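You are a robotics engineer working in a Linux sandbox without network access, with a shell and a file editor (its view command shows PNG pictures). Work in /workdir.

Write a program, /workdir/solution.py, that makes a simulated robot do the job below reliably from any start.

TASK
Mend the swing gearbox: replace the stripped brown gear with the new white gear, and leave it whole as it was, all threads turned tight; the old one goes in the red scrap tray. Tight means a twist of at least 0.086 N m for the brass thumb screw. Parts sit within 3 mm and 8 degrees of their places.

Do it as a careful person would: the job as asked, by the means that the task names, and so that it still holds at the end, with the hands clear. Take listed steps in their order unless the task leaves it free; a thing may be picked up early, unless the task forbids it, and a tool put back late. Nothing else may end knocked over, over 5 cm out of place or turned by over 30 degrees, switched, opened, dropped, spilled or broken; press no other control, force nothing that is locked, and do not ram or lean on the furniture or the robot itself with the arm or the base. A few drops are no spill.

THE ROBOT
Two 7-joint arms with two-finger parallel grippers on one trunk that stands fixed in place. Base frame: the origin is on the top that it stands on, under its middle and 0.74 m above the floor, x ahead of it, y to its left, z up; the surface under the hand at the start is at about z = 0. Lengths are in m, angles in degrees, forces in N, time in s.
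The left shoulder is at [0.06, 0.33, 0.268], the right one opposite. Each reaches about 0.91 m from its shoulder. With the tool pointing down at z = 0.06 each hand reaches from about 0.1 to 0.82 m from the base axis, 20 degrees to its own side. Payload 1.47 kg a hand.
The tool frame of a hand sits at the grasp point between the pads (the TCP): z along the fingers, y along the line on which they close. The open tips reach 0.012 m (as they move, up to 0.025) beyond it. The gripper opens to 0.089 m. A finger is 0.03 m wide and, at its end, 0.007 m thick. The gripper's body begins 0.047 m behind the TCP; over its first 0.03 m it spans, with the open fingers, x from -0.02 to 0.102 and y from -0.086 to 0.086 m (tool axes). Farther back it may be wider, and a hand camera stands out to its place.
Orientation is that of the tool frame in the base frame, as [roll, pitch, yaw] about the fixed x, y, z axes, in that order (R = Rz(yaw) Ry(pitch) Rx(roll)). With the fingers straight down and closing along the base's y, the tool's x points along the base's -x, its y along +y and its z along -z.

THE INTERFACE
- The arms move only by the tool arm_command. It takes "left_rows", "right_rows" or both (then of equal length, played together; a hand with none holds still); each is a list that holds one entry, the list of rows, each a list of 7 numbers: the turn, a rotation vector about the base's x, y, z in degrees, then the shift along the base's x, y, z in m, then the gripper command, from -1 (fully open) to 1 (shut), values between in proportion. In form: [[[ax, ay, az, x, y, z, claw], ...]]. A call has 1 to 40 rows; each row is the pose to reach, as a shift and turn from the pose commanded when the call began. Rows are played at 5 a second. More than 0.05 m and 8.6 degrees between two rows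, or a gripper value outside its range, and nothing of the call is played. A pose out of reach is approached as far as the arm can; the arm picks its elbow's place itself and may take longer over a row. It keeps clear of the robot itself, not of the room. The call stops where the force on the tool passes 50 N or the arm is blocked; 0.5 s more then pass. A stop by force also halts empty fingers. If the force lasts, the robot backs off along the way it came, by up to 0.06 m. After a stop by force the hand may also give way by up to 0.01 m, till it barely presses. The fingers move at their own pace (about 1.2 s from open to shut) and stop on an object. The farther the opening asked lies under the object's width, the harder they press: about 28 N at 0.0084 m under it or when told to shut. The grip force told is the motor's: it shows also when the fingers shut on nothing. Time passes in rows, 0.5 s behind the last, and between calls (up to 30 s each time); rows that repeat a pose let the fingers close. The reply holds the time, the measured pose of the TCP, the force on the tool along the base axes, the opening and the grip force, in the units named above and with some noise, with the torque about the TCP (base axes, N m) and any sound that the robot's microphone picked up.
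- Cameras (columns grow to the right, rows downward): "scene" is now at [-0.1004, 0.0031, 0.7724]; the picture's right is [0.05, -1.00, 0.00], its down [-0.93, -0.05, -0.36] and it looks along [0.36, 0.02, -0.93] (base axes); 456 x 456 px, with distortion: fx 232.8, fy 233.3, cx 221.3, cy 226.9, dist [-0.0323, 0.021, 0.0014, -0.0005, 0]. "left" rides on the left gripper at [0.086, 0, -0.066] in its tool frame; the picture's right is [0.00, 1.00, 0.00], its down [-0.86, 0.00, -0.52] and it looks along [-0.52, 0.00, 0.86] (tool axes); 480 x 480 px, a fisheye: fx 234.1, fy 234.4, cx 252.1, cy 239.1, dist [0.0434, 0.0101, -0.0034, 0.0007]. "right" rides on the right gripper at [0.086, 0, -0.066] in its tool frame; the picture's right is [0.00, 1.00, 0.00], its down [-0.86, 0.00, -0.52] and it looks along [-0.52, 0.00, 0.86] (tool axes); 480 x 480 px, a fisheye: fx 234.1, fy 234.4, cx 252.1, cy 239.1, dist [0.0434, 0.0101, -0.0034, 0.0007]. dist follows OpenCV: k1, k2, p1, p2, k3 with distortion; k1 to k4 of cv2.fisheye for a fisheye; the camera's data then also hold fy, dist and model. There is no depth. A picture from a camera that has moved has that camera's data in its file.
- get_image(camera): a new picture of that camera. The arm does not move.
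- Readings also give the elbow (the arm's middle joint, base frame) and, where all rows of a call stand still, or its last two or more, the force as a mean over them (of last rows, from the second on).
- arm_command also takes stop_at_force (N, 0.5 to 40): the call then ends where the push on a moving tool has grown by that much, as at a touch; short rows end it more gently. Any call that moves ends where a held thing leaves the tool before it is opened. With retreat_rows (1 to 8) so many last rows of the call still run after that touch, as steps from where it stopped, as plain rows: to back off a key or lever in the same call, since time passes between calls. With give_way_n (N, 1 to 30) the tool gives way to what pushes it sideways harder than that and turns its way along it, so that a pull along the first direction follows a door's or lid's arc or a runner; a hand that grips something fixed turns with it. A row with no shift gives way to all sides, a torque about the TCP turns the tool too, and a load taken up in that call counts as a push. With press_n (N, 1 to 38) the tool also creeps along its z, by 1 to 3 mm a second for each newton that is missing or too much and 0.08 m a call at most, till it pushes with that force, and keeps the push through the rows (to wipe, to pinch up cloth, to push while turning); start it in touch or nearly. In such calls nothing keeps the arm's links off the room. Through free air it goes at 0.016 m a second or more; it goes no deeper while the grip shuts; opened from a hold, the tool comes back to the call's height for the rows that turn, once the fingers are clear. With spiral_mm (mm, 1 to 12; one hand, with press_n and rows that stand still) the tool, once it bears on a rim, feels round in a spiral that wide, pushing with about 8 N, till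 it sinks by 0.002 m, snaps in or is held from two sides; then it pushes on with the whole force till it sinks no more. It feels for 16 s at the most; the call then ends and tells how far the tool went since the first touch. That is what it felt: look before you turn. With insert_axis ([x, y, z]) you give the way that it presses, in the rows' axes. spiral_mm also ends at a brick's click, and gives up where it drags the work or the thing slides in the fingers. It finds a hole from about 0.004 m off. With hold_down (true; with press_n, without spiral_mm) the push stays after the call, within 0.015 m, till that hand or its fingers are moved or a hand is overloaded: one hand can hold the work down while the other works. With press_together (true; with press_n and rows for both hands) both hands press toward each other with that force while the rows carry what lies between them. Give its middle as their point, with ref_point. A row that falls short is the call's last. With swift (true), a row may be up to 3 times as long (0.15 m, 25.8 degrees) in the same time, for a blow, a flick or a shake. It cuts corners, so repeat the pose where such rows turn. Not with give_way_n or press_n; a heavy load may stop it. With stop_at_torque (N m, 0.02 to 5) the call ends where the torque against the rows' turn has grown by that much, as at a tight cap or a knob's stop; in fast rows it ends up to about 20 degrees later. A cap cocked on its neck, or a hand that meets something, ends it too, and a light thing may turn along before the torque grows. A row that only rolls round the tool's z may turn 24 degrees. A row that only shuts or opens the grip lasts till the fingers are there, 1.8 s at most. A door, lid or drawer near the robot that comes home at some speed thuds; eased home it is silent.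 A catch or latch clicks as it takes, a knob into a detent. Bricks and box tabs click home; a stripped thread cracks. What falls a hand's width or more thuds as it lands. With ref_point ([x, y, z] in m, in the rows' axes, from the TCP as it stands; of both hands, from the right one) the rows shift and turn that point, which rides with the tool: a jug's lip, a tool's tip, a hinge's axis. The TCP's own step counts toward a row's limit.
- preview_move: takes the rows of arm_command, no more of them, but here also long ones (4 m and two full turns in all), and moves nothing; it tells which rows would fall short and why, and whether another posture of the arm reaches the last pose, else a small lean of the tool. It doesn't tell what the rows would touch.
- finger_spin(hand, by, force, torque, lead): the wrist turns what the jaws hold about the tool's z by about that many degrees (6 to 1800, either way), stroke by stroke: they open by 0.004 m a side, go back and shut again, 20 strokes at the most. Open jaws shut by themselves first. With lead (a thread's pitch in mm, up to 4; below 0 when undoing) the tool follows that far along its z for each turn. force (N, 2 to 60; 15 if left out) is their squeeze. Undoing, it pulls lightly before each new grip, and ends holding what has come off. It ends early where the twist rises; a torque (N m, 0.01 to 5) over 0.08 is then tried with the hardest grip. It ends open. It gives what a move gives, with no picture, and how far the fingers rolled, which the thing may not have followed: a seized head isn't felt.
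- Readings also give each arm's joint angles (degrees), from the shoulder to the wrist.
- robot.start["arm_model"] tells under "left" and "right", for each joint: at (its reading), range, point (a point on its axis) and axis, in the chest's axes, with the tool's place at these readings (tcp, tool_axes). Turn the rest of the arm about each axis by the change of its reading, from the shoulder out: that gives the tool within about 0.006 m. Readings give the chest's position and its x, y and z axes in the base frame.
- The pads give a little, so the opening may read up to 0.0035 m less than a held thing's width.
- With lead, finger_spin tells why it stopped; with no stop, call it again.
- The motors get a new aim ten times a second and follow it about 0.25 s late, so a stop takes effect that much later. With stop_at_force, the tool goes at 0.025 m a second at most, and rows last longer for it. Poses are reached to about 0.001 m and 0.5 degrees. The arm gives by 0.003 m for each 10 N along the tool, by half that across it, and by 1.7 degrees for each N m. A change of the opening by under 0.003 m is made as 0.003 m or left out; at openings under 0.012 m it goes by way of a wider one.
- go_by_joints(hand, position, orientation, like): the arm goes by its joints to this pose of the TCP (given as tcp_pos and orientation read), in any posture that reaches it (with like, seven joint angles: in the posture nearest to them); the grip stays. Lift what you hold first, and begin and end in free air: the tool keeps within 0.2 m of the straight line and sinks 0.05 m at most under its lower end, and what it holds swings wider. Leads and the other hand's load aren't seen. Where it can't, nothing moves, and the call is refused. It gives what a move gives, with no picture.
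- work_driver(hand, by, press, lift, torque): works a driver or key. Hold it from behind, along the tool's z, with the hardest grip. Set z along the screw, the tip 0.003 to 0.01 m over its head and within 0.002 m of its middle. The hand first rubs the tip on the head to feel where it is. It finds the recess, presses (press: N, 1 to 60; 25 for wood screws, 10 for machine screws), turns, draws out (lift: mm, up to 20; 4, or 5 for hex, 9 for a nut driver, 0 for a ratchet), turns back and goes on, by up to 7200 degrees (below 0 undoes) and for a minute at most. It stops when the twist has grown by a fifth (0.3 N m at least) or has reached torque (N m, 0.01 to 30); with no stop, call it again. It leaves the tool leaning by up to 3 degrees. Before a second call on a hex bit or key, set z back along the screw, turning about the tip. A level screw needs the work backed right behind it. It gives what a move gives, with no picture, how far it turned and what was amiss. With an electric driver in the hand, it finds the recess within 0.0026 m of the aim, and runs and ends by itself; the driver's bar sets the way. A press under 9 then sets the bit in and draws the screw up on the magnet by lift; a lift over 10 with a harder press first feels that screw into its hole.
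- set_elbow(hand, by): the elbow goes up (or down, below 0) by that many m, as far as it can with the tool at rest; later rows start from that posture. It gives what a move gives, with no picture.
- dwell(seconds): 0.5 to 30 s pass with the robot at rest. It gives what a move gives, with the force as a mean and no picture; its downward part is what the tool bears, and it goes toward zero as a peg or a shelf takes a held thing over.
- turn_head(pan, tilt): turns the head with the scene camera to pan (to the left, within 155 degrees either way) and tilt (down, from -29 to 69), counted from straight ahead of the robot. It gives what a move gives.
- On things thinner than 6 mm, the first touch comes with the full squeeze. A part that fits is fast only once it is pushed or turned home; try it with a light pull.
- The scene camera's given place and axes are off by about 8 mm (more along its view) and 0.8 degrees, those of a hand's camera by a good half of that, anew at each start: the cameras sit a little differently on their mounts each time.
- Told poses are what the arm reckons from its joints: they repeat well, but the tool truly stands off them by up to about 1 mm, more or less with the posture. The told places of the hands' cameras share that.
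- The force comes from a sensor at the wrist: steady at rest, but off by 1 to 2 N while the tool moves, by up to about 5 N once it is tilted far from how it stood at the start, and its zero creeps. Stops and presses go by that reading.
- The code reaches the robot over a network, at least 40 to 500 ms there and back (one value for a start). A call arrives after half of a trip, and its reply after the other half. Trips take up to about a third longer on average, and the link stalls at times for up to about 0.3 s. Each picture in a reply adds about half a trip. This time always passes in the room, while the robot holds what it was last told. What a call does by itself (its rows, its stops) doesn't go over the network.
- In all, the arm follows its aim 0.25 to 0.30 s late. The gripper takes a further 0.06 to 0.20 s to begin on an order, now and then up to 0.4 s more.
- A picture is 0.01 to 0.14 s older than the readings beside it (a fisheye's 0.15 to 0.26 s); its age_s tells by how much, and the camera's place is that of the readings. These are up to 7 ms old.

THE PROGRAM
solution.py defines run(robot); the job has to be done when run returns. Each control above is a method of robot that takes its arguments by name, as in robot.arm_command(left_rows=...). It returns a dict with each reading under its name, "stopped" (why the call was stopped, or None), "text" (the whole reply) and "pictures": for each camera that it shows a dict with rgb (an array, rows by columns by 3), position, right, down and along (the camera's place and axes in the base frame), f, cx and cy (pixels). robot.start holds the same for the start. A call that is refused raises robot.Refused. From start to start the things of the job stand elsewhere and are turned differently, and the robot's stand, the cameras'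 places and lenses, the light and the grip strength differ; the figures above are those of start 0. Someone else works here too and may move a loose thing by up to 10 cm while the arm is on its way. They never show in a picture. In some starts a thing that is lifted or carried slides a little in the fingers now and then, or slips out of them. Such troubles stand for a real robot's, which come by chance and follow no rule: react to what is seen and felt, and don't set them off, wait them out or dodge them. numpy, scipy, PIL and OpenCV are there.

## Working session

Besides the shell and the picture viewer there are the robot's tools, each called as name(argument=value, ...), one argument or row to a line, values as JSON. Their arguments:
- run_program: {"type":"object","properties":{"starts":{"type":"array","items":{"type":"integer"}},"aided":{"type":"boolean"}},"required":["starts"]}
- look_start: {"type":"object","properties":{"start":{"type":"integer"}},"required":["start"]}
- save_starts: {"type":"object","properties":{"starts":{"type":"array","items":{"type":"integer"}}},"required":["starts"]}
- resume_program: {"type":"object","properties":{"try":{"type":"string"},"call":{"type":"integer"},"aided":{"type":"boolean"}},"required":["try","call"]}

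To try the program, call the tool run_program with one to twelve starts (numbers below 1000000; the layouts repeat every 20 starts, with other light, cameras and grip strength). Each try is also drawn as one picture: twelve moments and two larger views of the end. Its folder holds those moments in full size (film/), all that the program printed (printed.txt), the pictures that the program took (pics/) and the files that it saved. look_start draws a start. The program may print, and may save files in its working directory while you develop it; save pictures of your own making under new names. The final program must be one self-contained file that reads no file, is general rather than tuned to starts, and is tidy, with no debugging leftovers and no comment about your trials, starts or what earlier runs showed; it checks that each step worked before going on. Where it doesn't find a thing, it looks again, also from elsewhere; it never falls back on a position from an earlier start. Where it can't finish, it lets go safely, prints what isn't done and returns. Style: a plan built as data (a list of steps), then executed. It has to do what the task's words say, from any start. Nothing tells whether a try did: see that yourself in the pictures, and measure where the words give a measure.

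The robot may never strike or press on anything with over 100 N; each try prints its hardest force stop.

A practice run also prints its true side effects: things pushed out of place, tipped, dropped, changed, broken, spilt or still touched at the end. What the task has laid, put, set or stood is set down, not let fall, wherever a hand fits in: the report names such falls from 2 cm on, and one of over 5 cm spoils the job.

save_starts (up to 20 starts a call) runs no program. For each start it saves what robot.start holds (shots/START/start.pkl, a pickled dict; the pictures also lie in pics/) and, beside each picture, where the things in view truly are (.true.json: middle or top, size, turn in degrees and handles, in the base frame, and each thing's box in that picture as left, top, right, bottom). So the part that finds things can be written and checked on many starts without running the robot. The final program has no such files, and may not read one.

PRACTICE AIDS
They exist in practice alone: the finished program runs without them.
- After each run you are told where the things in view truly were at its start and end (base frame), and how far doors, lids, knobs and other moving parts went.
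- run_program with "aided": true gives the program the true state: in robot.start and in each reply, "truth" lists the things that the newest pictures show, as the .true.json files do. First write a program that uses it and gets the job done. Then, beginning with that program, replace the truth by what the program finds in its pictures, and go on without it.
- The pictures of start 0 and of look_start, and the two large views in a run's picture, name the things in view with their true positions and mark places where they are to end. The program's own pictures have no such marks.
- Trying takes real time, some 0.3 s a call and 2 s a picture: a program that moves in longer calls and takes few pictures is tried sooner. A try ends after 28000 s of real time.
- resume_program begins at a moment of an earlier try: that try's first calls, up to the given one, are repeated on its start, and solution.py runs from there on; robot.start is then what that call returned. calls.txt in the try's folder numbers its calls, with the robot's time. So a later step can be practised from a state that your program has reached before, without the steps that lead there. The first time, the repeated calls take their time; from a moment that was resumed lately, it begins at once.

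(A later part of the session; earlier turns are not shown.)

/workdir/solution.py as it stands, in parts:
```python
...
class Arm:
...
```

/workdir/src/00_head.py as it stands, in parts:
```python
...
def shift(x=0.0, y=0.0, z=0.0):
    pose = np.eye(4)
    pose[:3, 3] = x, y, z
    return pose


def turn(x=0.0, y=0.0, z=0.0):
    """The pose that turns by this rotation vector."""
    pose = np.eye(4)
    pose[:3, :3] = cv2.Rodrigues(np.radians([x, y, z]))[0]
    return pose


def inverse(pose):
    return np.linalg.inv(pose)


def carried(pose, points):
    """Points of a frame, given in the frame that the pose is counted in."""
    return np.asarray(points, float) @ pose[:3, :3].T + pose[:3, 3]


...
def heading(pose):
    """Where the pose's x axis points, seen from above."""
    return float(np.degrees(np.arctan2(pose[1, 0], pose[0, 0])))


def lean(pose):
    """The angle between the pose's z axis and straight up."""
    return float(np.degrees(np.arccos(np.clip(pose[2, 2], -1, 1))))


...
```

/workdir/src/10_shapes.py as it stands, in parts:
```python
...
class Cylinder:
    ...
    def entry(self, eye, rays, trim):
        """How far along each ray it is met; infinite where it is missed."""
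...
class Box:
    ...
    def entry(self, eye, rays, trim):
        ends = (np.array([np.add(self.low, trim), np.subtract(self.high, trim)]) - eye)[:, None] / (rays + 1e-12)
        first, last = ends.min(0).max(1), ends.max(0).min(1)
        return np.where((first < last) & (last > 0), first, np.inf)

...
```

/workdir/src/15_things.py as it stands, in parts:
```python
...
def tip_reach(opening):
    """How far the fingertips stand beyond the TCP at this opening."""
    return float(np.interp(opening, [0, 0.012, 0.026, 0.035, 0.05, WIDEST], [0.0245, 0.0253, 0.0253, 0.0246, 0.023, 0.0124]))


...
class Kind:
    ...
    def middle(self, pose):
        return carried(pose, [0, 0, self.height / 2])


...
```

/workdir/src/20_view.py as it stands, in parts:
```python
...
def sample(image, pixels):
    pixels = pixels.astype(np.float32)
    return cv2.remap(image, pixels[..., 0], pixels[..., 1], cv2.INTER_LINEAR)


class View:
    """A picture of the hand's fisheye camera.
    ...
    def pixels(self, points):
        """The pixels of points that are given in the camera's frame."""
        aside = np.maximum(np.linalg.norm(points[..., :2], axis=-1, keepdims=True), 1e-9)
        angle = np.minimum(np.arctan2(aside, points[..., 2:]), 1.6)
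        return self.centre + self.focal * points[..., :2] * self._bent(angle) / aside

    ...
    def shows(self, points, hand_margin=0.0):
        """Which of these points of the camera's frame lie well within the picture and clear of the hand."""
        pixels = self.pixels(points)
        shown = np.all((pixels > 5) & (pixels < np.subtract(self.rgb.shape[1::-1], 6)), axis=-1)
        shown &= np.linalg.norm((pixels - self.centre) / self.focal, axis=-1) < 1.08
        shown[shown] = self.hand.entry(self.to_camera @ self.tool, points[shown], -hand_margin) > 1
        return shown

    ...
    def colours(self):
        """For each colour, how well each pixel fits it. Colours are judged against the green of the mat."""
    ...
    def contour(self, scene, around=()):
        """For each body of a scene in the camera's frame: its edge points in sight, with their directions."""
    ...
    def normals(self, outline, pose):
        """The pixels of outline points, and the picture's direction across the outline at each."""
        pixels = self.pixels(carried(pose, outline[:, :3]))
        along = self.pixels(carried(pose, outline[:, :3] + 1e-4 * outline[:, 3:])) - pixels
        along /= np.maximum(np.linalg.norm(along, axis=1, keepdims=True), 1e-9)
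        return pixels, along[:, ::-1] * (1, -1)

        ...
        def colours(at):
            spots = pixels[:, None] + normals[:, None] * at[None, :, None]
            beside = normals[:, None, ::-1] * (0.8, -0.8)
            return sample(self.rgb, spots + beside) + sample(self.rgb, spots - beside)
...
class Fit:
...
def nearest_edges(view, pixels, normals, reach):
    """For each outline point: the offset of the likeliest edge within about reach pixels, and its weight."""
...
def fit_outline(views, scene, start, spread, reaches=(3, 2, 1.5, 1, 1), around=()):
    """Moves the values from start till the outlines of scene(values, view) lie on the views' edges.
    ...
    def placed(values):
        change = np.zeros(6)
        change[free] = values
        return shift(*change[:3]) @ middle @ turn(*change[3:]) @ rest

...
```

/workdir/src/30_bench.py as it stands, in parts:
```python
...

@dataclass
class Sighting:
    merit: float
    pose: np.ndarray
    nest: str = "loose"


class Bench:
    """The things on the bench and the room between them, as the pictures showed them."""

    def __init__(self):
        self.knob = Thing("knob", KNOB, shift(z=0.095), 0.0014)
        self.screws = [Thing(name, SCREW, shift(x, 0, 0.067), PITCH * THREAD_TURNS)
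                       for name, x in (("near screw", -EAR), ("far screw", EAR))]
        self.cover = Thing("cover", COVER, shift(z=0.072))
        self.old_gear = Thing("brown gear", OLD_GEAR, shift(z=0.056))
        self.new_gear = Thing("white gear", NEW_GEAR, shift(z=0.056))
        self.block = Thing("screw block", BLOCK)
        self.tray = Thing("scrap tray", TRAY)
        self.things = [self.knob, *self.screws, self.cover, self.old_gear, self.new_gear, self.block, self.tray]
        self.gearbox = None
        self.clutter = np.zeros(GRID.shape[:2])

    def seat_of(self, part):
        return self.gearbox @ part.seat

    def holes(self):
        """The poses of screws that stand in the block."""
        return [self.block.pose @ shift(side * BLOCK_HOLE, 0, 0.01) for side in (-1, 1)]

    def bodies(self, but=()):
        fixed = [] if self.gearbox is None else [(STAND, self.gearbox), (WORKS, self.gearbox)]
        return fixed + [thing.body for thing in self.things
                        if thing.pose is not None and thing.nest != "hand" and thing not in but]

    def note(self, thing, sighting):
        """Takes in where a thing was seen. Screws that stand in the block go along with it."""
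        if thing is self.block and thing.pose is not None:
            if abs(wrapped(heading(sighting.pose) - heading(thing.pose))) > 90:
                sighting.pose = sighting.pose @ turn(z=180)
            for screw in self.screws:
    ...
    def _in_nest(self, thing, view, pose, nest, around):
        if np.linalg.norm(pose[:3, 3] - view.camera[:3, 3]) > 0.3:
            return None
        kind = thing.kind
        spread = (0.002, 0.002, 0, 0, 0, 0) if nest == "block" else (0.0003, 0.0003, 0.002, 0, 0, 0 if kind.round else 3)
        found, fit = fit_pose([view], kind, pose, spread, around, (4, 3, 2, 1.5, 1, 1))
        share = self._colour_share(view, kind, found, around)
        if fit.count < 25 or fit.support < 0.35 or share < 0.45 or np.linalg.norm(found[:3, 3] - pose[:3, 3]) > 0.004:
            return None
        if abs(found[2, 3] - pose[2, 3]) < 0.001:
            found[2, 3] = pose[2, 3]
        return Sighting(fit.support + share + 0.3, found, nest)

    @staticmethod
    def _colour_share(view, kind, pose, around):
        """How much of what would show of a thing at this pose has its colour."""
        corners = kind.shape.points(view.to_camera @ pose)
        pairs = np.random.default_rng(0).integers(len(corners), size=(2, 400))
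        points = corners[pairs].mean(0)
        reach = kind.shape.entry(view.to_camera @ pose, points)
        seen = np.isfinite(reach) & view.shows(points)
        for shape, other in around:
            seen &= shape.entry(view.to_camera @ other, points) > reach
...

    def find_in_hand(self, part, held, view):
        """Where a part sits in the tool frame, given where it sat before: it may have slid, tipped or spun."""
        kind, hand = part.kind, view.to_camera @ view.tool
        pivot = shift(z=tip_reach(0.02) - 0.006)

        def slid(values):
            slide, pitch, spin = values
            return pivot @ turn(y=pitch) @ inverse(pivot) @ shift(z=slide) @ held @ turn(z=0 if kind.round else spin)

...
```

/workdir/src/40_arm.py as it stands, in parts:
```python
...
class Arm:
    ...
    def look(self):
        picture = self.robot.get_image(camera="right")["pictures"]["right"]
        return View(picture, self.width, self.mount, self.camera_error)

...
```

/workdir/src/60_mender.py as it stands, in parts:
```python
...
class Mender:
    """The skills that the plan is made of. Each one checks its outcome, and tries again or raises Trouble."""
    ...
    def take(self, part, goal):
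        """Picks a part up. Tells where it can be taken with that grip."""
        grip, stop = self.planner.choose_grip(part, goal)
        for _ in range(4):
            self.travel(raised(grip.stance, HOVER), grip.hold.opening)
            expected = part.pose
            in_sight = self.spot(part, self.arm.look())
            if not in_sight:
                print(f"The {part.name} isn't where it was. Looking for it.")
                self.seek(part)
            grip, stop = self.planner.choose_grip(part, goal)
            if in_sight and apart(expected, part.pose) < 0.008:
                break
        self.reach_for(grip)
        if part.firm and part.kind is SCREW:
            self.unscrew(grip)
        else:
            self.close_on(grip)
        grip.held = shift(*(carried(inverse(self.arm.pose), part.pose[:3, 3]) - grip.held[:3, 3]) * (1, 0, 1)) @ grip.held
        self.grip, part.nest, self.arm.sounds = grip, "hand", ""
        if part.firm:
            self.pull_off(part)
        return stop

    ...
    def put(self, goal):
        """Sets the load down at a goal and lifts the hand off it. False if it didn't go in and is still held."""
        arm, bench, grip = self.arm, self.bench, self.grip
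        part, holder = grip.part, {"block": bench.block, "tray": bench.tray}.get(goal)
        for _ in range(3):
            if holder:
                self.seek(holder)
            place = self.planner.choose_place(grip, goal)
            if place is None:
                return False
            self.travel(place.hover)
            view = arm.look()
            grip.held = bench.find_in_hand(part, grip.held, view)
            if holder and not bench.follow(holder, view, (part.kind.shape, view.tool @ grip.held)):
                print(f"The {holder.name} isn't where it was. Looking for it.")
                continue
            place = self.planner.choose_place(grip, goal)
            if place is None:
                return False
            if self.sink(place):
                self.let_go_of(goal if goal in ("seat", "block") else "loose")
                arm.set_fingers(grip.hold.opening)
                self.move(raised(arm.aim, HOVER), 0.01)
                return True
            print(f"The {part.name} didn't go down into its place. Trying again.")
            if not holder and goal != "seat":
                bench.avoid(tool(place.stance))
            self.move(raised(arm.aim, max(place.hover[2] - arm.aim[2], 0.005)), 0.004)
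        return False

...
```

View /workdir/v/a.png

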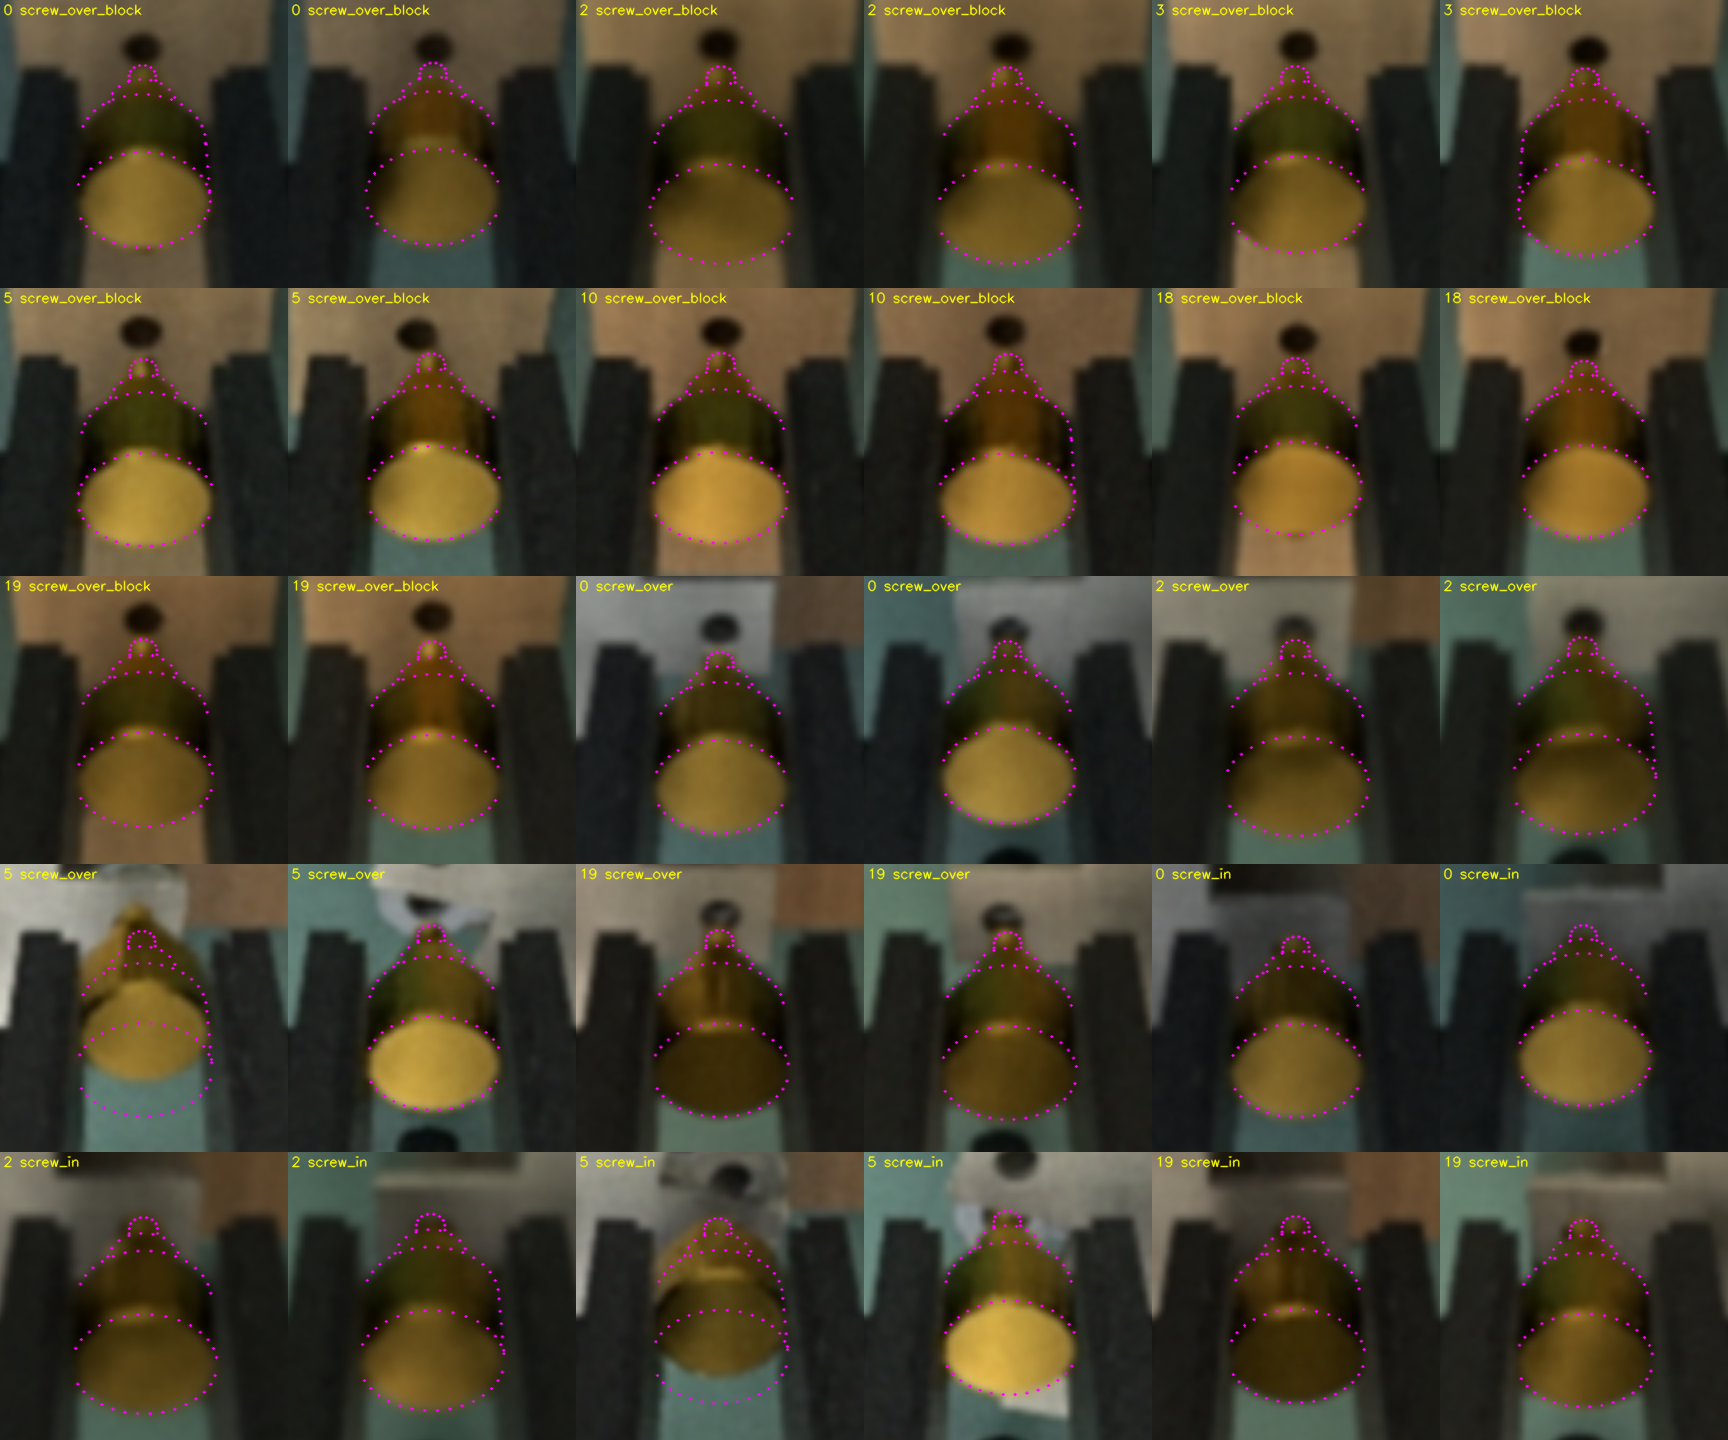

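```bash
cd /workdir; python3 - <<'E'
def sub(path, a, b):
    s=open(path).read(); assert s.count(a)==1,(path,a,s.count(a)); open(path,'w').write(s.replace(a,b))
B='src/30_bench.py'
s=open(B).read(); a=s.index('    def find_in_hand')
s=s[:a].rstrip()+'\n'
s=s.replace('self._colour_share(view,','colour_share(view,')
a=s.index('    @staticmethod\n    def _colour_share'); b=s.index('    @staticmethod\n    def _peaks')
s=s[:a]+s[b:]
open(B,'w').write(s)
open('src/20_view.py','a').write('''

def colour_share(view, kind, pose, around=()):
    """How much of what would show of a thing at this pose has its colour."""
    corners = kind.shape.points(view.to_camera @ pose)
    pairs = np.random.default_rng(0).integers(len(corners), size=(2, 400))
    points = corners[pairs].mean(0)
    reach = kind.shape.entry(view.to_camera @ pose, points)
    seen = np.isfinite(reach) & view.shows(points)
    for shape, other in around:
        seen &= shape.entry(view.to_camera @ other, points) > reach
    if seen.sum() < 60:
        return 0.0
    return float(sample(view.colours[kind.colour], view.pixels(points[seen])[None]).mean())
''')
P='src/50_planner.py'
s=open(P).read(); a=s.index('@dataclass\nclass Grip'); b=s.index('@dataclass\nclass Place')
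s=s[:a]+'''@dataclass
class Grip:
    part: Thing
    hold: Hold
    stance: np.ndarray        # at which the part is taken
    held: np.ndarray          # the part's pose in the tool frame
    seems: np.ndarray = None  # how far off that the camera shows it

    def _fit(self, view, placed, start, spread, reaches):
        hand = view.to_camera @ view.tool
        return fit_outline([view], lambda values, _: [(self.part.kind.shape, hand @ placed(values))], start, spread, reaches)

    def _spun(self, angle):
        return self.held @ turn(z=0 if self.part.kind.round else angle)

    def memorise(self, view):
        """Notes how the part shows between the fingers before it is lifted."""
        reaches = (4, 3, 2, 1.5, 1, 1) if self.part.kind.round else (10, 7, 5, 3, 2, 1, 1)
        fit = self._fit(view, lambda values: shift(*values[:2]) @ self._spun(values[2]), np.zeros(3), (0.001, 0.0005, 3), reaches)
        self.seems, self.held = shift(*fit.values[:2]), self._spun(fit.values[2])

    def update(self, view):
        """Sees whether the part has since slid, tipped or spun in the fingers."""
        kind, pivot = self.part.kind, shift(z=tip_reach(self.hold.width) - self.hold.depth)

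        def slid(values):
            return pivot @ turn(y=values[1]) @ inverse(pivot) @ shift(z=values[0]) @ self._spun(values[2])

        def first_look(values):
            pose = view.to_camera @ view.tool @ self.seems @ slid(values)
            outline = view.contour([(kind.shape, pose)])[0]
            if len(outline) < 20:
                return 0.0
            gap, weight = nearest_edges(view, *view.normals(outline, pose), 2)
            return float(np.mean(weight / (1 + (gap / 1.5) ** 2)))

        def refined(start, doubt):
            reaches = (3, 2, 1.5, 1, 1) if kind.round else (7, 5, 3, 2, 1, 1)
            fit = self._fit(view, lambda values: self.seems @ slid(values), start, (0.002, 2 if start[1] else 0.01, 3), reaches)
            return fit.support + colour_share(view, kind, view.tool @ self.seems @ slid(fit.values)) - doubt, fit.values

        fits = [refined(np.zeros(3), 0)]
        for pitches, doubt in (((0,), 0.1), ((-32, -24, -16, -8, 8, 16, 24, 32), 0.3)):
            starts = [(0.001 * slide, pitch, 0) for slide in range(-10, 16) for pitch in pitches]
            fits += [refined(start, doubt) for start in sorted(starts, key=first_look)[-3:]]
        merit, values = max(fits, key=lambda fit: fit[0])
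        if merit > 0.7:
            self.held = slid(values * (abs(values[0]) > 0.0006, 1, 1))


'''+s[b:]
open(P,'w').write(s)
M='src/60_mender.py'
sub(M,'''            grip.held = bench.find_in_hand(part, grip.held, view)
''','''            grip.update(view)
''')
sub(M,'''        self.grip, part.nest, self.arm.sounds = grip, "hand", ""
''','''        grip.memorise(self.arm.look())
        self.grip, part.nest, self.arm.sounds = grip, "hand", ""
''')
E
cat > dev/trace.py <<'E'


# ======================================================================== development trace (not part of the final file)
import pickle as _pickle, time as _time
_S = {"n": 0, "m": None, "truth": []}
_NAMES = {'knob': 'black swing knob', 'cover': 'cream gearbox cover', 'brown gear': 'stripped brown gear', 'white gear': 'white gear',
          'screw block': 'screw block', 'scrap tray': 'red scrap tray', 'near screw': 'brass thumb screw', 'far screw': 'brass thumb screw'}
_LOG = open("trace.txt", "w")
def _log(*a):
    print(*a, file=_LOG, flush=True)
def _r(v, k=1000, d=1):
    return np.round(np.asarray(v, float) * k, d).tolist()
def _true(thing, pose):
    ts = [t for t in _S["truth"] if t.get("name") == _NAMES[thing.name] and "centre" in t]
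    if not ts: return ""
    mid = thing.kind.middle(pose) if thing.kind is not COVER else carried(pose, [0, -0.0133, 0.0085])
    t = min(ts, key=lambda t: np.linalg.norm(np.array(t["centre"]) - mid))
    return f"ERR {_r(mid - t['centre'])} true yaw {t['yaw']} tilt {t['tilt']}"
_call0 = Arm._call
def _call(self, name, **arguments):
    _call0(self, name, **arguments)
    r = self.reply; _S["n"] += 1
    rows = arguments.get("right_rows", [[]])[0]
    opts = {k: v for k, v in arguments.items() if k not in ("right_rows", "left_rows")}
    tail = r["text"].split("head pan")[1].split("\n", 1)[1:] if "head pan" in r["text"] else ""
    _log(f"   [{_S['n']}] t{r['t']} {name} n{len(rows)} {opts if opts else ''} p{_r(r['right_tcp_pos'])} o{r['right_orientation']} F{r['right_wrist_force']} Tz{r['right_wrist_torque'][2]} w{r['right_grip_width']}", " ".join(tail).replace("\n", "; ")[:200])
Arm._call = _call
def _look(self):
    r = self.robot.get_image(camera="right"); _S["n"] += 1
    _S["truth"] = r.get("truth", [])
    m = _S["m"]
    _pickle.dump({**self.reply, **r, "mount": self.mount, "error": self.camera_error, "gearbox": m.bench.gearbox,
                  "things": [(t.name, t.pose, t.nest) for t in m.bench.things], "held": m.grip and (m.grip.part.name, m.grip.held, m.grip.seems)}, open(f"v{_S['n']:04d}.pkl", "wb"))
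    _log(f"   [{_S['n']}] look")
    return View(r["pictures"]["right"], self.width, self.mount, self.camera_error)
Arm.look = _look
_follow0 = Arm.can_follow
def _can_follow(self, corners):
    ok = _follow0(self, corners); _S["n"] += 1
    if not ok: _log(f"   [{_S['n']}] preview FAILS", [_r(c, 1, 3) for c in corners])
    return ok
Arm.can_follow = _can_follow
_find0 = Bench.find
def _find(self, thing, view):
    seen = _find0(self, thing, view)
    _log("  find", thing.name, None if seen is None else f"{seen.nest} merit {seen.merit:.2f} at {_r(seen.pose[:3, 3])} lean {lean(seen.pose):.0f} heading {heading(seen.pose):.1f} {_true(thing, seen.pose)}")
    return seen
Bench.find = _find
def _wrap(cls, name, after):
    old = getattr(cls, name)
    def new(self, *a, **k):
        t = _time.process_time()
        out = old(self, *a, **k)
        _log(f"  {name} ({_time.process_time() - t:.1f}s)", after(self, out, *a))
        return out
    setattr(cls, name, new)
_wrap(Bench, "find_gearbox", lambda s, o, v: (round(o.merit, 2), o.pose is not None and (_r(o.pose[:2, 3]), round(heading(o.pose)))))
_wrap(Bench, "measure_gearbox", lambda s, o, v: (len(v), round(o[1], 2), _r(s.gearbox[:2, 3]), round(heading(s.gearbox), 2), _r(o[0][:3, 3]), _true(s.knob, s.knob.pose)))
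_wrap(Bench, "follow", lambda s, o, t, v, l: (t.name, o, _r(t.pose[:2, 3]), round(heading(t.pose), 1), _true(t, t.pose)))
_wrap(Grip, "memorise", lambda s, o, v: (s.part.name, _r(s.held[:3, 3]), "seems", _r(s.seems[:2, 3]), round(heading(v.tool @ s.held), 1), _true(s.part, v.tool @ s.held)))
_wrap(Grip, "update", lambda s, o, v: (s.part.name, _r(s.held[:3, 3]), "lean", round(lean(v.tool @ s.held), 1), round(heading(v.tool @ s.held), 1), _true(s.part, v.tool @ s.held)))
_wrap(Planner, "choose_grip", lambda s, o, p, g: (p.name, _r(o[0].stance[:3]), _r(o[0].stance[3:], 1), o[0].hold.width, o[1]))
_wrap(Planner, "choose_place", lambda s, o, g, goal: (goal, o and (_r(o.stance[:3]), _r(o.stance[3:], 1))))
_wrap(Planner, "stroke", lambda s, o, *a: o)
_wrap(Mender, "sink", lambda s, o, p: (o, _r(s.arm.aim[:3] - p.stance[:3])))
_init0 = Mender.__init__
def _init(self, robot):
    _init0(self, robot); _S["m"] = self
Mender.__init__ = _init
_print0 = print
def print(*a, **k):
    if "file" not in k:
        _print0("==", *a, file=_LOG, flush=True)
        if str(a[0]).startswith("Done"):
            return _print0(f"{_S['m'].arm.reply['t']:.0f}", end=" ", flush=True)
    _print0(*a, **k)
E
cat > dev/build.sh <<'E'
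#!/bin/bash
# usage: build.sh [extra dev files...]
cd /workdir; cat src/*.py "$@" > solution.py; python3 -c "import ast;ast.parse(open('/workdir/solution.py').read())"; wc -l solution.py
E
chmod +x dev/build.sh; cp solution.py dev/proto_solution.py; dev/build.sh dev/trace.py; python3 -m pyflakes solution.py 2>&1 | head
```

```text
1667 solution.py
python3.13: No module named pyflakes
```

run_program(
  starts=[0],
  aided=true,
)

```text
start 0: the program ran to its end; ended at 1272 s after 725 calls; force stops 0; side effects: none; picture: runs/012_start0/film.png
truly, at the start (base frame, m): white gear middle [0.213, -0.068, 0.013], turned -113.0 degrees; cream gearbox cover middle [0.323, -0.133, 0.081], turned -90.0 degrees; brass thumb screw middle [0.283, -0.12, 0.081], turned -90.0 degrees; brass thumb screw middle [0.363, -0.12, 0.081], turned -90.0 degrees; black swing knob middle [0.323, -0.12, 0.105], turned -90.0 degrees; red scrap tray top [0.303, 0.135, 0.004], turned -90.0 degrees; screw block middle [0.368, -0.355, 0.009], turned -90.0 degrees; red scrap tray middle [0.303, 0.135, 0.012], turned -90.0 degrees; leaflet middle [0.593, -0.018, 0.133], turned -95.0 degrees
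truly, at the end (base frame, m): white gear middle [0.323, -0.12, 0.069], turned -113.0 degrees; cream gearbox cover middle [0.323, -0.133, 0.081], turned -91.0 degrees; brass thumb screw middle [0.283, -0.12, 0.081], turned -25.0 degrees; brass thumb screw middle [0.363, -0.12, 0.081], turned -106.0 degrees; black swing knob middle [0.323, -0.12, 0.105], turned -75.0 degrees; stripped brown gear middle [0.304, 0.135, 0.017], turned -90.0 degrees; red scrap tray top [0.303, 0.135, 0.004], turned -90.0 degrees; red scrap tray middle [0.303, 0.135, 0.012], turned -90.0 degrees; black dimmer knob middle [0.353, 0.295, 0.008], turned -90.0 degrees; white socket module middle [0.273, 0.41, 0.015], turned -90.0 degrees; cream fan regulator middle [0.273, 0.325, 0.02], turned -90.0 degrees; leaflet middle [0.593, -0.018, 0.133], turned -95.0 degrees; fan switchboard middle [0.333, 0.6, 0.023], turned -90.0 degrees; grey dimmer module middle [0.353, 0.42, 0.02], turned -90.0 degrees; blue regulator knob middle [0.353, 0.355, 0.008], turned -55.0 degrees
55 114 343 587 618 650 686 722 753 796 825 873 1044 1212 1250 1262 1269
```

```bash
cd /workdir; grep -v "^   \[" runs/012_start0/trace.txt | cut -c1-200
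```

```text
  find_gearbox (0.4s) (0.55, ([322.0, -118.0], 0))
  find_gearbox (0.4s) (0.68, ([320.0, -108.0], 0))
  find_gearbox (0.5s) (0.62, ([318.0, -96.0], 0))
  measure_gearbox (1.0s) (6, 0.23, [317.9, -112.7], -0.78, [-10.1, 1.6, -2.8], 'ERR [-5.1, 7.3, 0.0] true yaw -90.0 tilt 0')
  find_gearbox (0.3s) (0.55, ([322.0, -118.0], 0))
  find_gearbox (0.2s) (0.68, ([320.0, -108.0], 0))
  find_gearbox (0.3s) (0.62, ([318.0, -96.0], 0))
  find_gearbox (0.4s) (0.58, ([320.0, -112.0], 174))
  find_gearbox (0.4s) (0.73, ([320.0, -122.0], 0))
  find_gearbox (0.3s) (0.0, ([36.0, -324.0], 48))
  measure_gearbox (1.0s) (6, 0.75, [323.1, -119.1], -0.18, [0.8, 3.0, -5.4], 'ERR [0.1, 0.9, 0.0] true yaw -90.0 tilt 0')
  find screw block loose merit 1.70 at [367.4, -353.9, 0.0] lean 0 heading 89.7 ERR [-0.6, 1.1, 0.0] true yaw -90.0 tilt 0
  find screw block loose merit 1.67 at [367.0, -351.6, 0.0] lean 0 heading -90.1 ERR [-1.0, 3.4, 0.0] true yaw -90.0 tilt 0
  find screw block None
  find screw block loose merit 1.67 at [366.5, -351.9, 0.0] lean 0 heading 90.1 ERR [-1.5, 3.1, 0.0] true yaw -90.0 tilt 0
  find screw block loose merit 1.80 at [366.5, -355.7, 0.0] lean 0 heading 89.6 ERR [-1.5, -0.7, 0.0] true yaw -90.0 tilt 0
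  find screw block loose merit 1.70 at [368.4, -355.1, 0.0] lean 0 heading 89.8 ERR [0.4, -0.1, 0.0] true yaw -90.0 tilt 0
  find screw block loose merit 1.87 at [367.8, -353.9, 0.0] lean 0 heading -90.2 ERR [-0.2, 1.1, 0.0] true yaw -90.0 tilt 0
  find screw block loose merit 1.69 at [367.0, -354.6, 0.0] lean 0 heading -90.0 ERR [-1.0, 0.4, 0.0] true yaw -90.0 tilt 0
  find screw block loose merit 1.73 at [367.3, -355.4, 0.0] lean 0 heading -90.2 ERR [-0.7, -0.4, 0.0] true yaw -90.0 tilt 0
  find screw block None
  find screw block loose merit 1.83 at [367.4, -354.3, 0.0] lean 0 heading -90.1 ERR [-0.6, 0.7, 0.0] true yaw -90.0 tilt 0
  find screw block loose merit 1.85 at [367.3, -355.2, 0.0] lean 0 heading -90.2 ERR [-0.7, -0.2, 0.0] true yaw -90.0 tilt 0
  find scrap tray None
  find scrap tray loose merit 1.54 at [303.3, 137.4, 0.0] lean 0 heading 90.0 ERR [0.3, 2.4, 0.0] true yaw -90.0 tilt 0
  find scrap tray loose merit 1.38 at [304.7, 135.8, 0.0] lean 0 heading 89.0 ERR [1.7, 0.8, 0.0] true yaw -90.0 tilt 0
  find scrap tray loose merit 1.41 at [300.5, 138.9, 0.0] lean 0 heading 90.3 ERR [-2.5, 3.9, 0.0] true yaw -90.0 tilt 0
  find scrap tray loose merit 1.50 at [305.6, 135.3, 0.0] lean 0 heading -90.8 ERR [2.6, 0.3, 0.0] true yaw -90.0 tilt 0
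  find scrap tray None
  find scrap tray None
  find scrap tray None
  find scrap tray None
  find scrap tray None
  find scrap tray None
  find scrap tray None
  find white gear loose merit 1.52 at [213.4, -66.4, 0.0] lean 0 heading 0.0 ERR [0.4, 1.6, 0.0] true yaw -113.0 tilt 0
  find white gear loose merit 1.59 at [212.9, -65.2, 0.0] lean 0 heading 0.0 ERR [-0.1, 2.8, 0.0] true yaw -113.0 tilt 0
  find white gear loose merit 1.54 at [212.1, -64.7, 0.0] lean 0 heading 0.0 ERR [-0.9, 3.3, 0.0] true yaw -113.0 tilt 0
  find white gear loose merit 1.56 at [212.2, -66.2, 0.0] lean 0 heading 0.0 ERR [-0.8, 1.8, 0.0] true yaw -113.0 tilt 0
  find white gear loose merit 1.48 at [212.4, -67.1, 0.0] lean 0 heading 0.0 ERR [-0.6, 0.9, 0.0] true yaw -113.0 tilt 0
  find white gear loose merit 1.19 at [339.9, -183.9, 26.0] lean 180 heading 180.0 ERR [126.9, -115.9, 0.0] true yaw -113.0 tilt 0
  find white gear loose merit 1.42 at [208.4, -66.0, 0.0] lean 0 heading 0.0 ERR [-4.6, 2.0, 0.0] true yaw -113.0 tilt 0
  find white gear loose merit 1.68 at [213.1, -66.7, 0.0] lean 0 heading 0.0 ERR [0.1, 1.3, 0.0] true yaw -113.0 tilt 0
  find white gear loose merit 1.73 at [213.4, -67.0, 0.0] lean 0 heading 0.0 ERR [0.4, 1.0, 0.0] true yaw -113.0 tilt 0
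  find white gear loose merit 1.47 at [212.8, -66.4, 0.0] lean 0 heading 0.0 ERR [-0.2, 1.6, 0.0] true yaw -113.0 tilt 0
  find white gear loose merit 1.43 at [212.8, -66.3, 0.0] lean 0 heading 0.0 ERR [-0.2, 1.7, 0.0] true yaw -113.0 tilt 0
  find white gear loose merit 1.60 at [213.5, -67.1, 0.0] lean 0 heading 0.0 ERR [0.5, 0.9, 0.0] true yaw -113.0 tilt 0
== Done: find the gearbox, the screw block, the tray and the white gear.
  choose_grip (0.2s) ('knob', [323.1, -119.1, 122.3], [-90.2, 0.0], 0.0198, 'mat')
  find knob seat merit 2.08 at [323.2, -119.1, 95.0] lean 0 heading -0.2 ERR [0.2, 0.9, 0.0] true yaw -90.0 tilt 0
  choose_grip (0.1s) ('knob', [323.2, -119.1, 122.3], [-90.2, 0.0], 0.0198, 'mat')
  memorise (0.0s) ('knob', [0.2, 0.0, 27.2], 'seems', [-0.5, 0.6], -0.2, 'ERR [-0.6, 0.8, -0.3] true yaw -90.0 tilt 0')
  choose_place (0.2s) ('mat', ([323.9, -229.9, 26.0], [-225.2, 0.0]))
  update (0.4s) ('knob', [0.2, 0.0, 27.2], 'lean', 0.2, -135.1, 'ERR [0.3, 0.2, -0.7] true yaw 135.0 tilt 0')
  choose_place (0.1s) ('mat', ([323.9, -229.9, 26.0], [-225.2, 0.0]))
  sink (0.0s) (np.True_, [0.6, 0.1, 1.0])
  find knob loose merit 1.74 at [323.9, -230.1, 0.0] lean 0 heading 0.0 ERR [-0.1, -0.1, 0.0] true yaw 135.0 tilt 0
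== Done: pull the knob off.
  choose_grip (0.1s) ('near screw', [283.1, -119.0, 108.8], [-90.2, 0.0], 0.018, 'block')
  find near screw seat merit 2.09 at [283.2, -119.0, 67.0] lean 0 heading -0.2 ERR [0.2, 1.0, 0.0] true yaw -90.0 tilt 0
  choose_grip (0.0s) ('near screw', [283.2, -119.0, 108.8], [-90.2, 0.0], 0.018, 'block')
  stroke (0.0s) (np.float64(-115.18477487034721), np.float64(-65.18477487034721))
  memorise (0.0s) ('near screw', [1.0, -0.0, 41.8], 'seems', [-2.5, 0.4], -0.3, 'ERR [-0.8, 2.5, 0.1] true yaw -127.0 tilt 3')
  find screw block loose merit 1.96 at [368.1, -354.2, 0.0] lean 0 heading 89.8 ERR [0.1, 0.8, 0.0] true yaw -90.0 tilt 0
  choose_place (0.0s) ('block', ([368.1, -333.2, 51.8], [-90.2, 0.0]))
  update (0.4s) ('near screw', [1.0, -0.0, 41.8], 'lean', 0.0, -25.1, 'ERR [-1.0, 2.6, 0.3] true yaw -152.0 tilt 2')
  follow (0.0s) ('screw block', True, [368.1, -354.7], -90.1, 'ERR [0.1, 0.3, 0.0] true yaw -90.0 tilt 0')
  choose_place (0.0s) ('block', ([368.2, -333.6, 51.8], [-90.2, -0.0]))
  sink (0.0s) (np.True_, [-0.5, 0.1, 0.2])
  find near screw block merit 2.02 at [368.3, -334.2, 10.0] lean 0 heading -90.1 ERR [0.3, 0.8, 0.0] true yaw -151.0 tilt 0
== Done: take the near screw out.
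  choose_grip (0.1s) ('far screw', [363.1, -119.3, 108.8], [-90.2, 0.0], 0.018, 'block')
  find far screw seat merit 2.03 at [363.1, -119.2, 67.0] lean 0 heading -0.2 ERR [0.1, 0.8, 0.0] true yaw -90.0 tilt 0
  choose_grip (0.0s) ('far screw', [363.1, -119.2, 108.8], [-90.2, 0.0], 0.018, 'block')
  stroke (0.0s) (np.float64(-110.18477487034721), np.float64(-65.18477487034721))
  memorise (0.0s) ('far screw', [2.2, 0.0, 41.7], 'seems', [-2.2, -0.0], -0.5, 'ERR [-2.0, 2.6, -0.4] true yaw 150.0 tilt 0')
  find screw block loose merit 1.86 at [367.9, -354.9, 0.0] lean 0 heading -89.8 ERR [-0.1, 1.1, 0.0] true yaw -90.0 tilt 0
  choose_place (0.0s) ('block', ([368.0, -379.2, 51.7], [-90.2, 0.0]))
  update (0.4s) ('far screw', [2.2, 0.0, 40.6], 'lean', 0.3, -25.3, 'ERR [-0.8, 3.2, 0.9] true yaw 125.0 tilt 0')
  follow (0.0s) ('screw block', True, [367.7, -355.2], -89.8, 'ERR [-0.3, 0.8, 0.0] true yaw -90.0 tilt 0')
  choose_place (0.0s) ('block', ([367.7, -379.4, 50.6], [-90.2, 0.0]))
  sink (0.0s) (np.True_, [-1.5, 2.5, 1.0])
  find far screw block merit 2.01 at [366.4, -376.8, 10.0] lean 0 heading -89.8 ERR [0.4, 1.2, 0.0] true yaw 125.0 tilt 0
== Done: take the far screw out.
  choose_grip (0.1s) ('cover', [323.1, -119.1, 102.0], [-90.2, 0.0], 0.0235, 'mat')
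  find cover seat merit 1.96 at [322.8, -119.0, 72.0] lean 0 heading -0.2 ERR [-0.3, 0.7, -0.5] true yaw -90.0 tilt 0
  choose_grip (0.1s) ('cover', [322.8, -119.0, 102.0], [-90.2, 0.0], 0.0235, 'mat')
  memorise (0.0s) ('cover', [-0.7, 0.0, 29.9], 'seems', [-1.2, 0.2], -0.2, 'ERR [-0.2, 0.8, -0.8] true yaw -90.0 tilt 0')
  choose_place (0.1s) ('mat', ([166.0, 46.7, 29.9], [-90.3, 0.0]))
  update (0.6s) ('cover', [-0.7, 0.0, 29.9], 'lean', 0.3, -0.2, 'ERR [-0.4, 0.8, -0.1] true yaw -90.0 tilt 0')
  choose_place (0.1s) ('mat', ([166.0, 46.7, 29.9], [-90.3, -0.0]))
  sink (0.0s) (np.True_, [0.2, 0.4, 0.1])
  find cover loose merit 1.55 at [166.2, 46.0, 0.0] lean 0 heading 0.1 ERR [-0.8, -0.3, -0.5] true yaw -90.0 tilt 0
== Done: lift the cover off.
  choose_grip (0.1s) ('brown gear', [323.1, -119.1, 97.8], [-90.2, 0.0], 0.0133, 'tray')
  find brown gear seat merit 1.81 at [323.2, -119.1, 56.0] lean 0 heading -0.2 ERR [0.2, 0.9, 0.0] true yaw -90.0 tilt 0
  choose_grip (0.0s) ('brown gear', [323.2, -119.1, 97.8], [-90.2, 0.0], 0.0133, 'tray')
  memorise (0.0s) ('brown gear', [-0.1, 0.0, 41.6], 'seems', [-0.1, -0.0], -0.3, 'ERR [-0.3, 1.3, -0.3] true yaw -90.0 tilt 0')
  find scrap tray loose merit 1.76 at [302.7, 136.1, 0.0] lean 0 heading 89.9 ERR [-0.3, 1.1, 0.0] true yaw -90.0 tilt 0
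  choose_place (0.0s) ('tray', ([302.7, 136.2, 45.4], [-90.2, 0.0]))
  update (0.5s) ('brown gear', [-0.1, 0.0, 40.0], 'lean', 0.1, -0.2, 'ERR [0.0, 1.0, 1.6] true yaw -90.0 tilt 0')
  follow (0.0s) ('scrap tray', True, [303.2, 135.5], 89.8, 'ERR [0.2, 0.5, 0.0] true yaw -90.0 tilt 0')
  choose_place (0.0s) ('tray', ([303.2, 135.6, 43.8], [-90.2, -0.0]))
  sink (0.0s) (np.True_, [0.3, 0.1, 1.8])
  find brown gear loose merit 1.42 at [303.0, 135.4, 4.0] lean 0 heading 0.0 ERR [-1.0, 0.4, -0.0] true yaw -90.0 tilt 0
== Done: put the brown gear in the scrap tray.
  choose_grip (0.1s) ('white gear', [213.4, -67.0, 41.8], [-90.2, 0.0], 0.014, 'seat')
  find white gear loose merit 1.57 at [212.9, -67.2, 0.0] lean 0 heading 0.0 ERR [-0.1, 0.8, 0.0] true yaw -113.0 tilt 0
  choose_grip (0.0s) ('white gear', [212.9, -67.2, 41.8], [-90.2, 0.0], 0.014, 'seat')
  memorise (0.0s) ('white gear', [-0.0, 0.0, 42.9], 'seems', [-1.6, 0.2], 0.0, 'ERR [-0.8, 1.3, -0.4] true yaw -113.0 tilt 0')
  choose_place (0.0s) ('seat', ([323.1, -119.1, 98.9], [-90.2, 0.0]))
  update (0.4s) ('white gear', [-0.0, 0.0, 42.9], 'lean', 0.1, 0.1, 'ERR [-0.4, 0.9, -0.4] true yaw -113.0 tilt 1')
  choose_place (0.0s) ('seat', ([323.1, -119.1, 98.9], [-90.2, 0.0]))
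  sink (0.0s) (np.True_, [-0.1, -0.2, -0.2])
  find white gear seat merit 1.99 at [323.4, -119.1, 56.0] lean 0 heading -0.2 ERR [0.4, 0.9, 0.0] true yaw -113.0 tilt 0
== Done: fit the white gear.
  choose_grip (0.1s) ('cover', [166.2, 46.0, 30.0], [-89.9, 0.0], 0.0235, 'seat')
  find cover loose merit 1.55 at [166.2, 45.6, 0.0] lean 0 heading -0.0 ERR [-0.8, -0.7, -0.5] true yaw -90.0 tilt 0
  choose_grip (0.0s) ('cover', [166.2, 45.6, 30.0], [-90.0, 0.0], 0.0235, 'seat')
  memorise (0.0s) ('cover', [0.1, 0.0, 30.4], 'seems', [-0.7, 0.2], -0.1, 'ERR [-1.1, -0.4, -0.8] true yaw -90.0 tilt 0')
  choose_place (0.1s) ('seat', ([323.1, -119.3, 102.4], [-90.3, 0.0]))
  update (0.6s) ('cover', [0.1, 0.0, 30.4], 'lean', 0.1, -0.4, 'ERR [-1.2, 0.6, -0.4] true yaw -90.0 tilt 0')
  choose_place (0.0s) ('seat', ([323.1, -119.3, 102.4], [-89.9, -0.0]))
  sink (0.0s) (np.True_, [0.3, -0.7, 1.1])
  find cover seat merit 2.04 at [323.0, -119.1, 72.0] lean 0 heading -1.1 ERR [-0.2, 0.6, -0.5] true yaw -91.0 tilt 0
== Done: put the cover on.
  find cover seat merit 2.03 at [322.8, -118.9, 70.9] lean 0 heading -0.8 ERR [-0.4, 0.8, -1.6] true yaw -91.0 tilt 0
  choose_grip (0.1s) ('far screw', [366.4, -376.8, 51.8], [-90.2, 0.0], 0.018, 'seat')
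  find far screw block merit 2.06 at [366.9, -377.0, 10.0] lean 0 heading -89.8 ERR [0.9, 1.0, 0.0] true yaw 125.0 tilt 0
  choose_grip (0.0s) ('far screw', [366.9, -377.0, 51.8], [-90.2, 0.0], 0.018, 'seat')
  memorise (0.0s) ('far screw', [0.1, 0.0, 41.8], 'seems', [-1.3, 0.3], -90.1, 'ERR [-0.7, 1.4, 0.0] true yaw 125.0 tilt 1')
  choose_place (0.1s) ('seat', ([363.1, -119.4, 113.3], [-90.2, 0.0]))
  update (0.4s) ('far screw', [0.1, 0.0, 41.8], 'lean', 0.1, -89.7, 'ERR [-0.8, 0.8, -0.0] true yaw 125.0 tilt 1')
  choose_place (0.0s) ('seat', ([363.1, -119.4, 113.3], [-90.2, 0.0]))
  sink (0.0s) (np.True_, [-0.3, 0.2, 0.4])
  find far screw seat merit 1.88 at [363.3, -119.3, 71.5] lean 0 heading -0.2 ERR [0.3, 0.7, 0.5] true yaw 125.0 tilt 0
== Done: put the far screw in.
  stroke (0.0s) (np.float64(-115.18477487034721), np.float64(-65.18477487034721))
== Done: start the far screw's thread.
  choose_grip (0.1s) ('near screw', [367.7, -334.8, 51.8], [-90.2, 0.0], 0.018, 'seat')
  find near screw block merit 1.99 at [367.7, -333.7, 10.0] lean 0 heading -89.8 ERR [0.7, 0.3, 0.0] true yaw -152.0 tilt 0
  choose_grip (0.0s) ('near screw', [367.7, -333.7, 51.8], [-90.2, 0.0], 0.018, 'seat')
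  memorise (0.0s) ('near screw', [-0.7, 0.0, 41.8], 'seems', [-0.9, 0.5], -89.8, 'ERR [-0.6, 0.5, -0.2] true yaw -152.0 tilt 0')
  choose_place (0.1s) ('seat', ([283.1, -118.2, 113.3], [-90.2, 0.0]))
  update (0.4s) ('near screw', [-0.7, 0.0, 41.8], 'lean', 0.3, -89.8, 'ERR [-0.2, 1.1, 0.1] true yaw -152.0 tilt 1')
  choose_place (0.0s) ('seat', ([283.1, -118.2, 113.3], [-90.2, 0.0]))
  sink (0.0s) (np.True_, [-0.2, -0.6, 0.7])
  find near screw seat merit 1.81 at [283.2, -119.0, 71.5] lean 0 heading -0.2 ERR [0.2, 1.0, 0.5] true yaw -149.0 tilt 0
== Done: put the near screw in.
  stroke (0.0s) (np.float64(-115.18477487034721), np.float64(-65.18477487034721))
== Done: start the near screw's thread.
  stroke (0.0s) (np.float64(-115.18477487034721), np.float64(-65.18477487034721))
  find near screw seat merit 1.98 at [282.9, -119.0, 67.0] lean 0 heading -0.2 ERR [-0.1, 1.0, 0.0] true yaw -25.0 tilt 0
== Done: tighten the near screw.
  stroke (0.0s) (np.float64(-115.18477487034721), np.float64(-65.18477487034721))
  find far screw seat merit 1.96 at [363.0, -119.3, 67.0] lean 0 heading -0.2 ERR [-0.0, 0.7, 0.0] true yaw -106.0 tilt 0
== Done: tighten the far screw.
  choose_grip (0.1s) ('knob', [323.9, -230.1, 27.3], [-240.2, 0.0], 0.0198, 'seat')
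  find knob loose merit 1.73 at [323.8, -229.6, 0.0] lean 0 heading 0.0 ERR [-0.2, 0.4, 0.0] true yaw 135.0 tilt 0
  choose_grip (0.1s) ('knob', [323.8, -229.6, 27.3], [-240.2, 0.0], 0.0198, 'seat')
  memorise (0.0s) ('knob', [-0.1, 0.0, 28.2], 'seems', [0.4, 0.4], -0.0, 'ERR [-0.8, 1.4, -0.0] true yaw 135.0 tilt 0')
  choose_place (0.1s) ('seat', ([323.1, -119.0, 124.6], [-90.2, 0.0]))
  update (0.4s) ('knob', [-0.1, 0.0, 28.2], 'lean', 0.5, 149.9, 'ERR [-0.5, -0.1, 0.0] true yaw -75.0 tilt 0')
  choose_place (0.0s) ('seat', ([323.1, -119.0, 124.6], [-90.2, -0.0]))
  sink (0.0s) (np.True_, [-0.1, -0.8, -0.2])
  find knob seat merit 2.14 at [322.9, -119.2, 96.4] lean 0 heading -0.2 ERR [-0.1, 0.8, 0.4] true yaw -75.0 tilt 0
== Done: put the knob on.
== Done: press the knob home.
  find knob seat merit 2.11 at [323.2, -119.2, 96.1] lean 0 heading -0.2 ERR [0.2, 0.8, 1.1] true yaw -75.0 tilt 0
  find near screw seat merit 1.93 at [283.1, -119.0, 67.0] lean 0 heading -0.2 ERR [0.1, 1.0, 0.0] true yaw -25.0 tilt 0
  find far screw seat merit 2.04 at [363.1, -119.3, 67.0] lean 0 heading -0.2 ERR [0.1, 0.7, 0.0] true yaw -106.0 tilt 0
  find cover seat merit 1.92 at [322.8, -119.0, 72.0] lean 0 heading -1.4 ERR [-0.5, 0.7, -0.5] true yaw -91.0 tilt 0
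  find brown gear loose merit 1.18 at [303.5, 135.3, 4.0] lean 0 heading 0.0 ERR [-0.5, 0.3, -0.0] true yaw -90.0 tilt 0
== Done: check the work.
```

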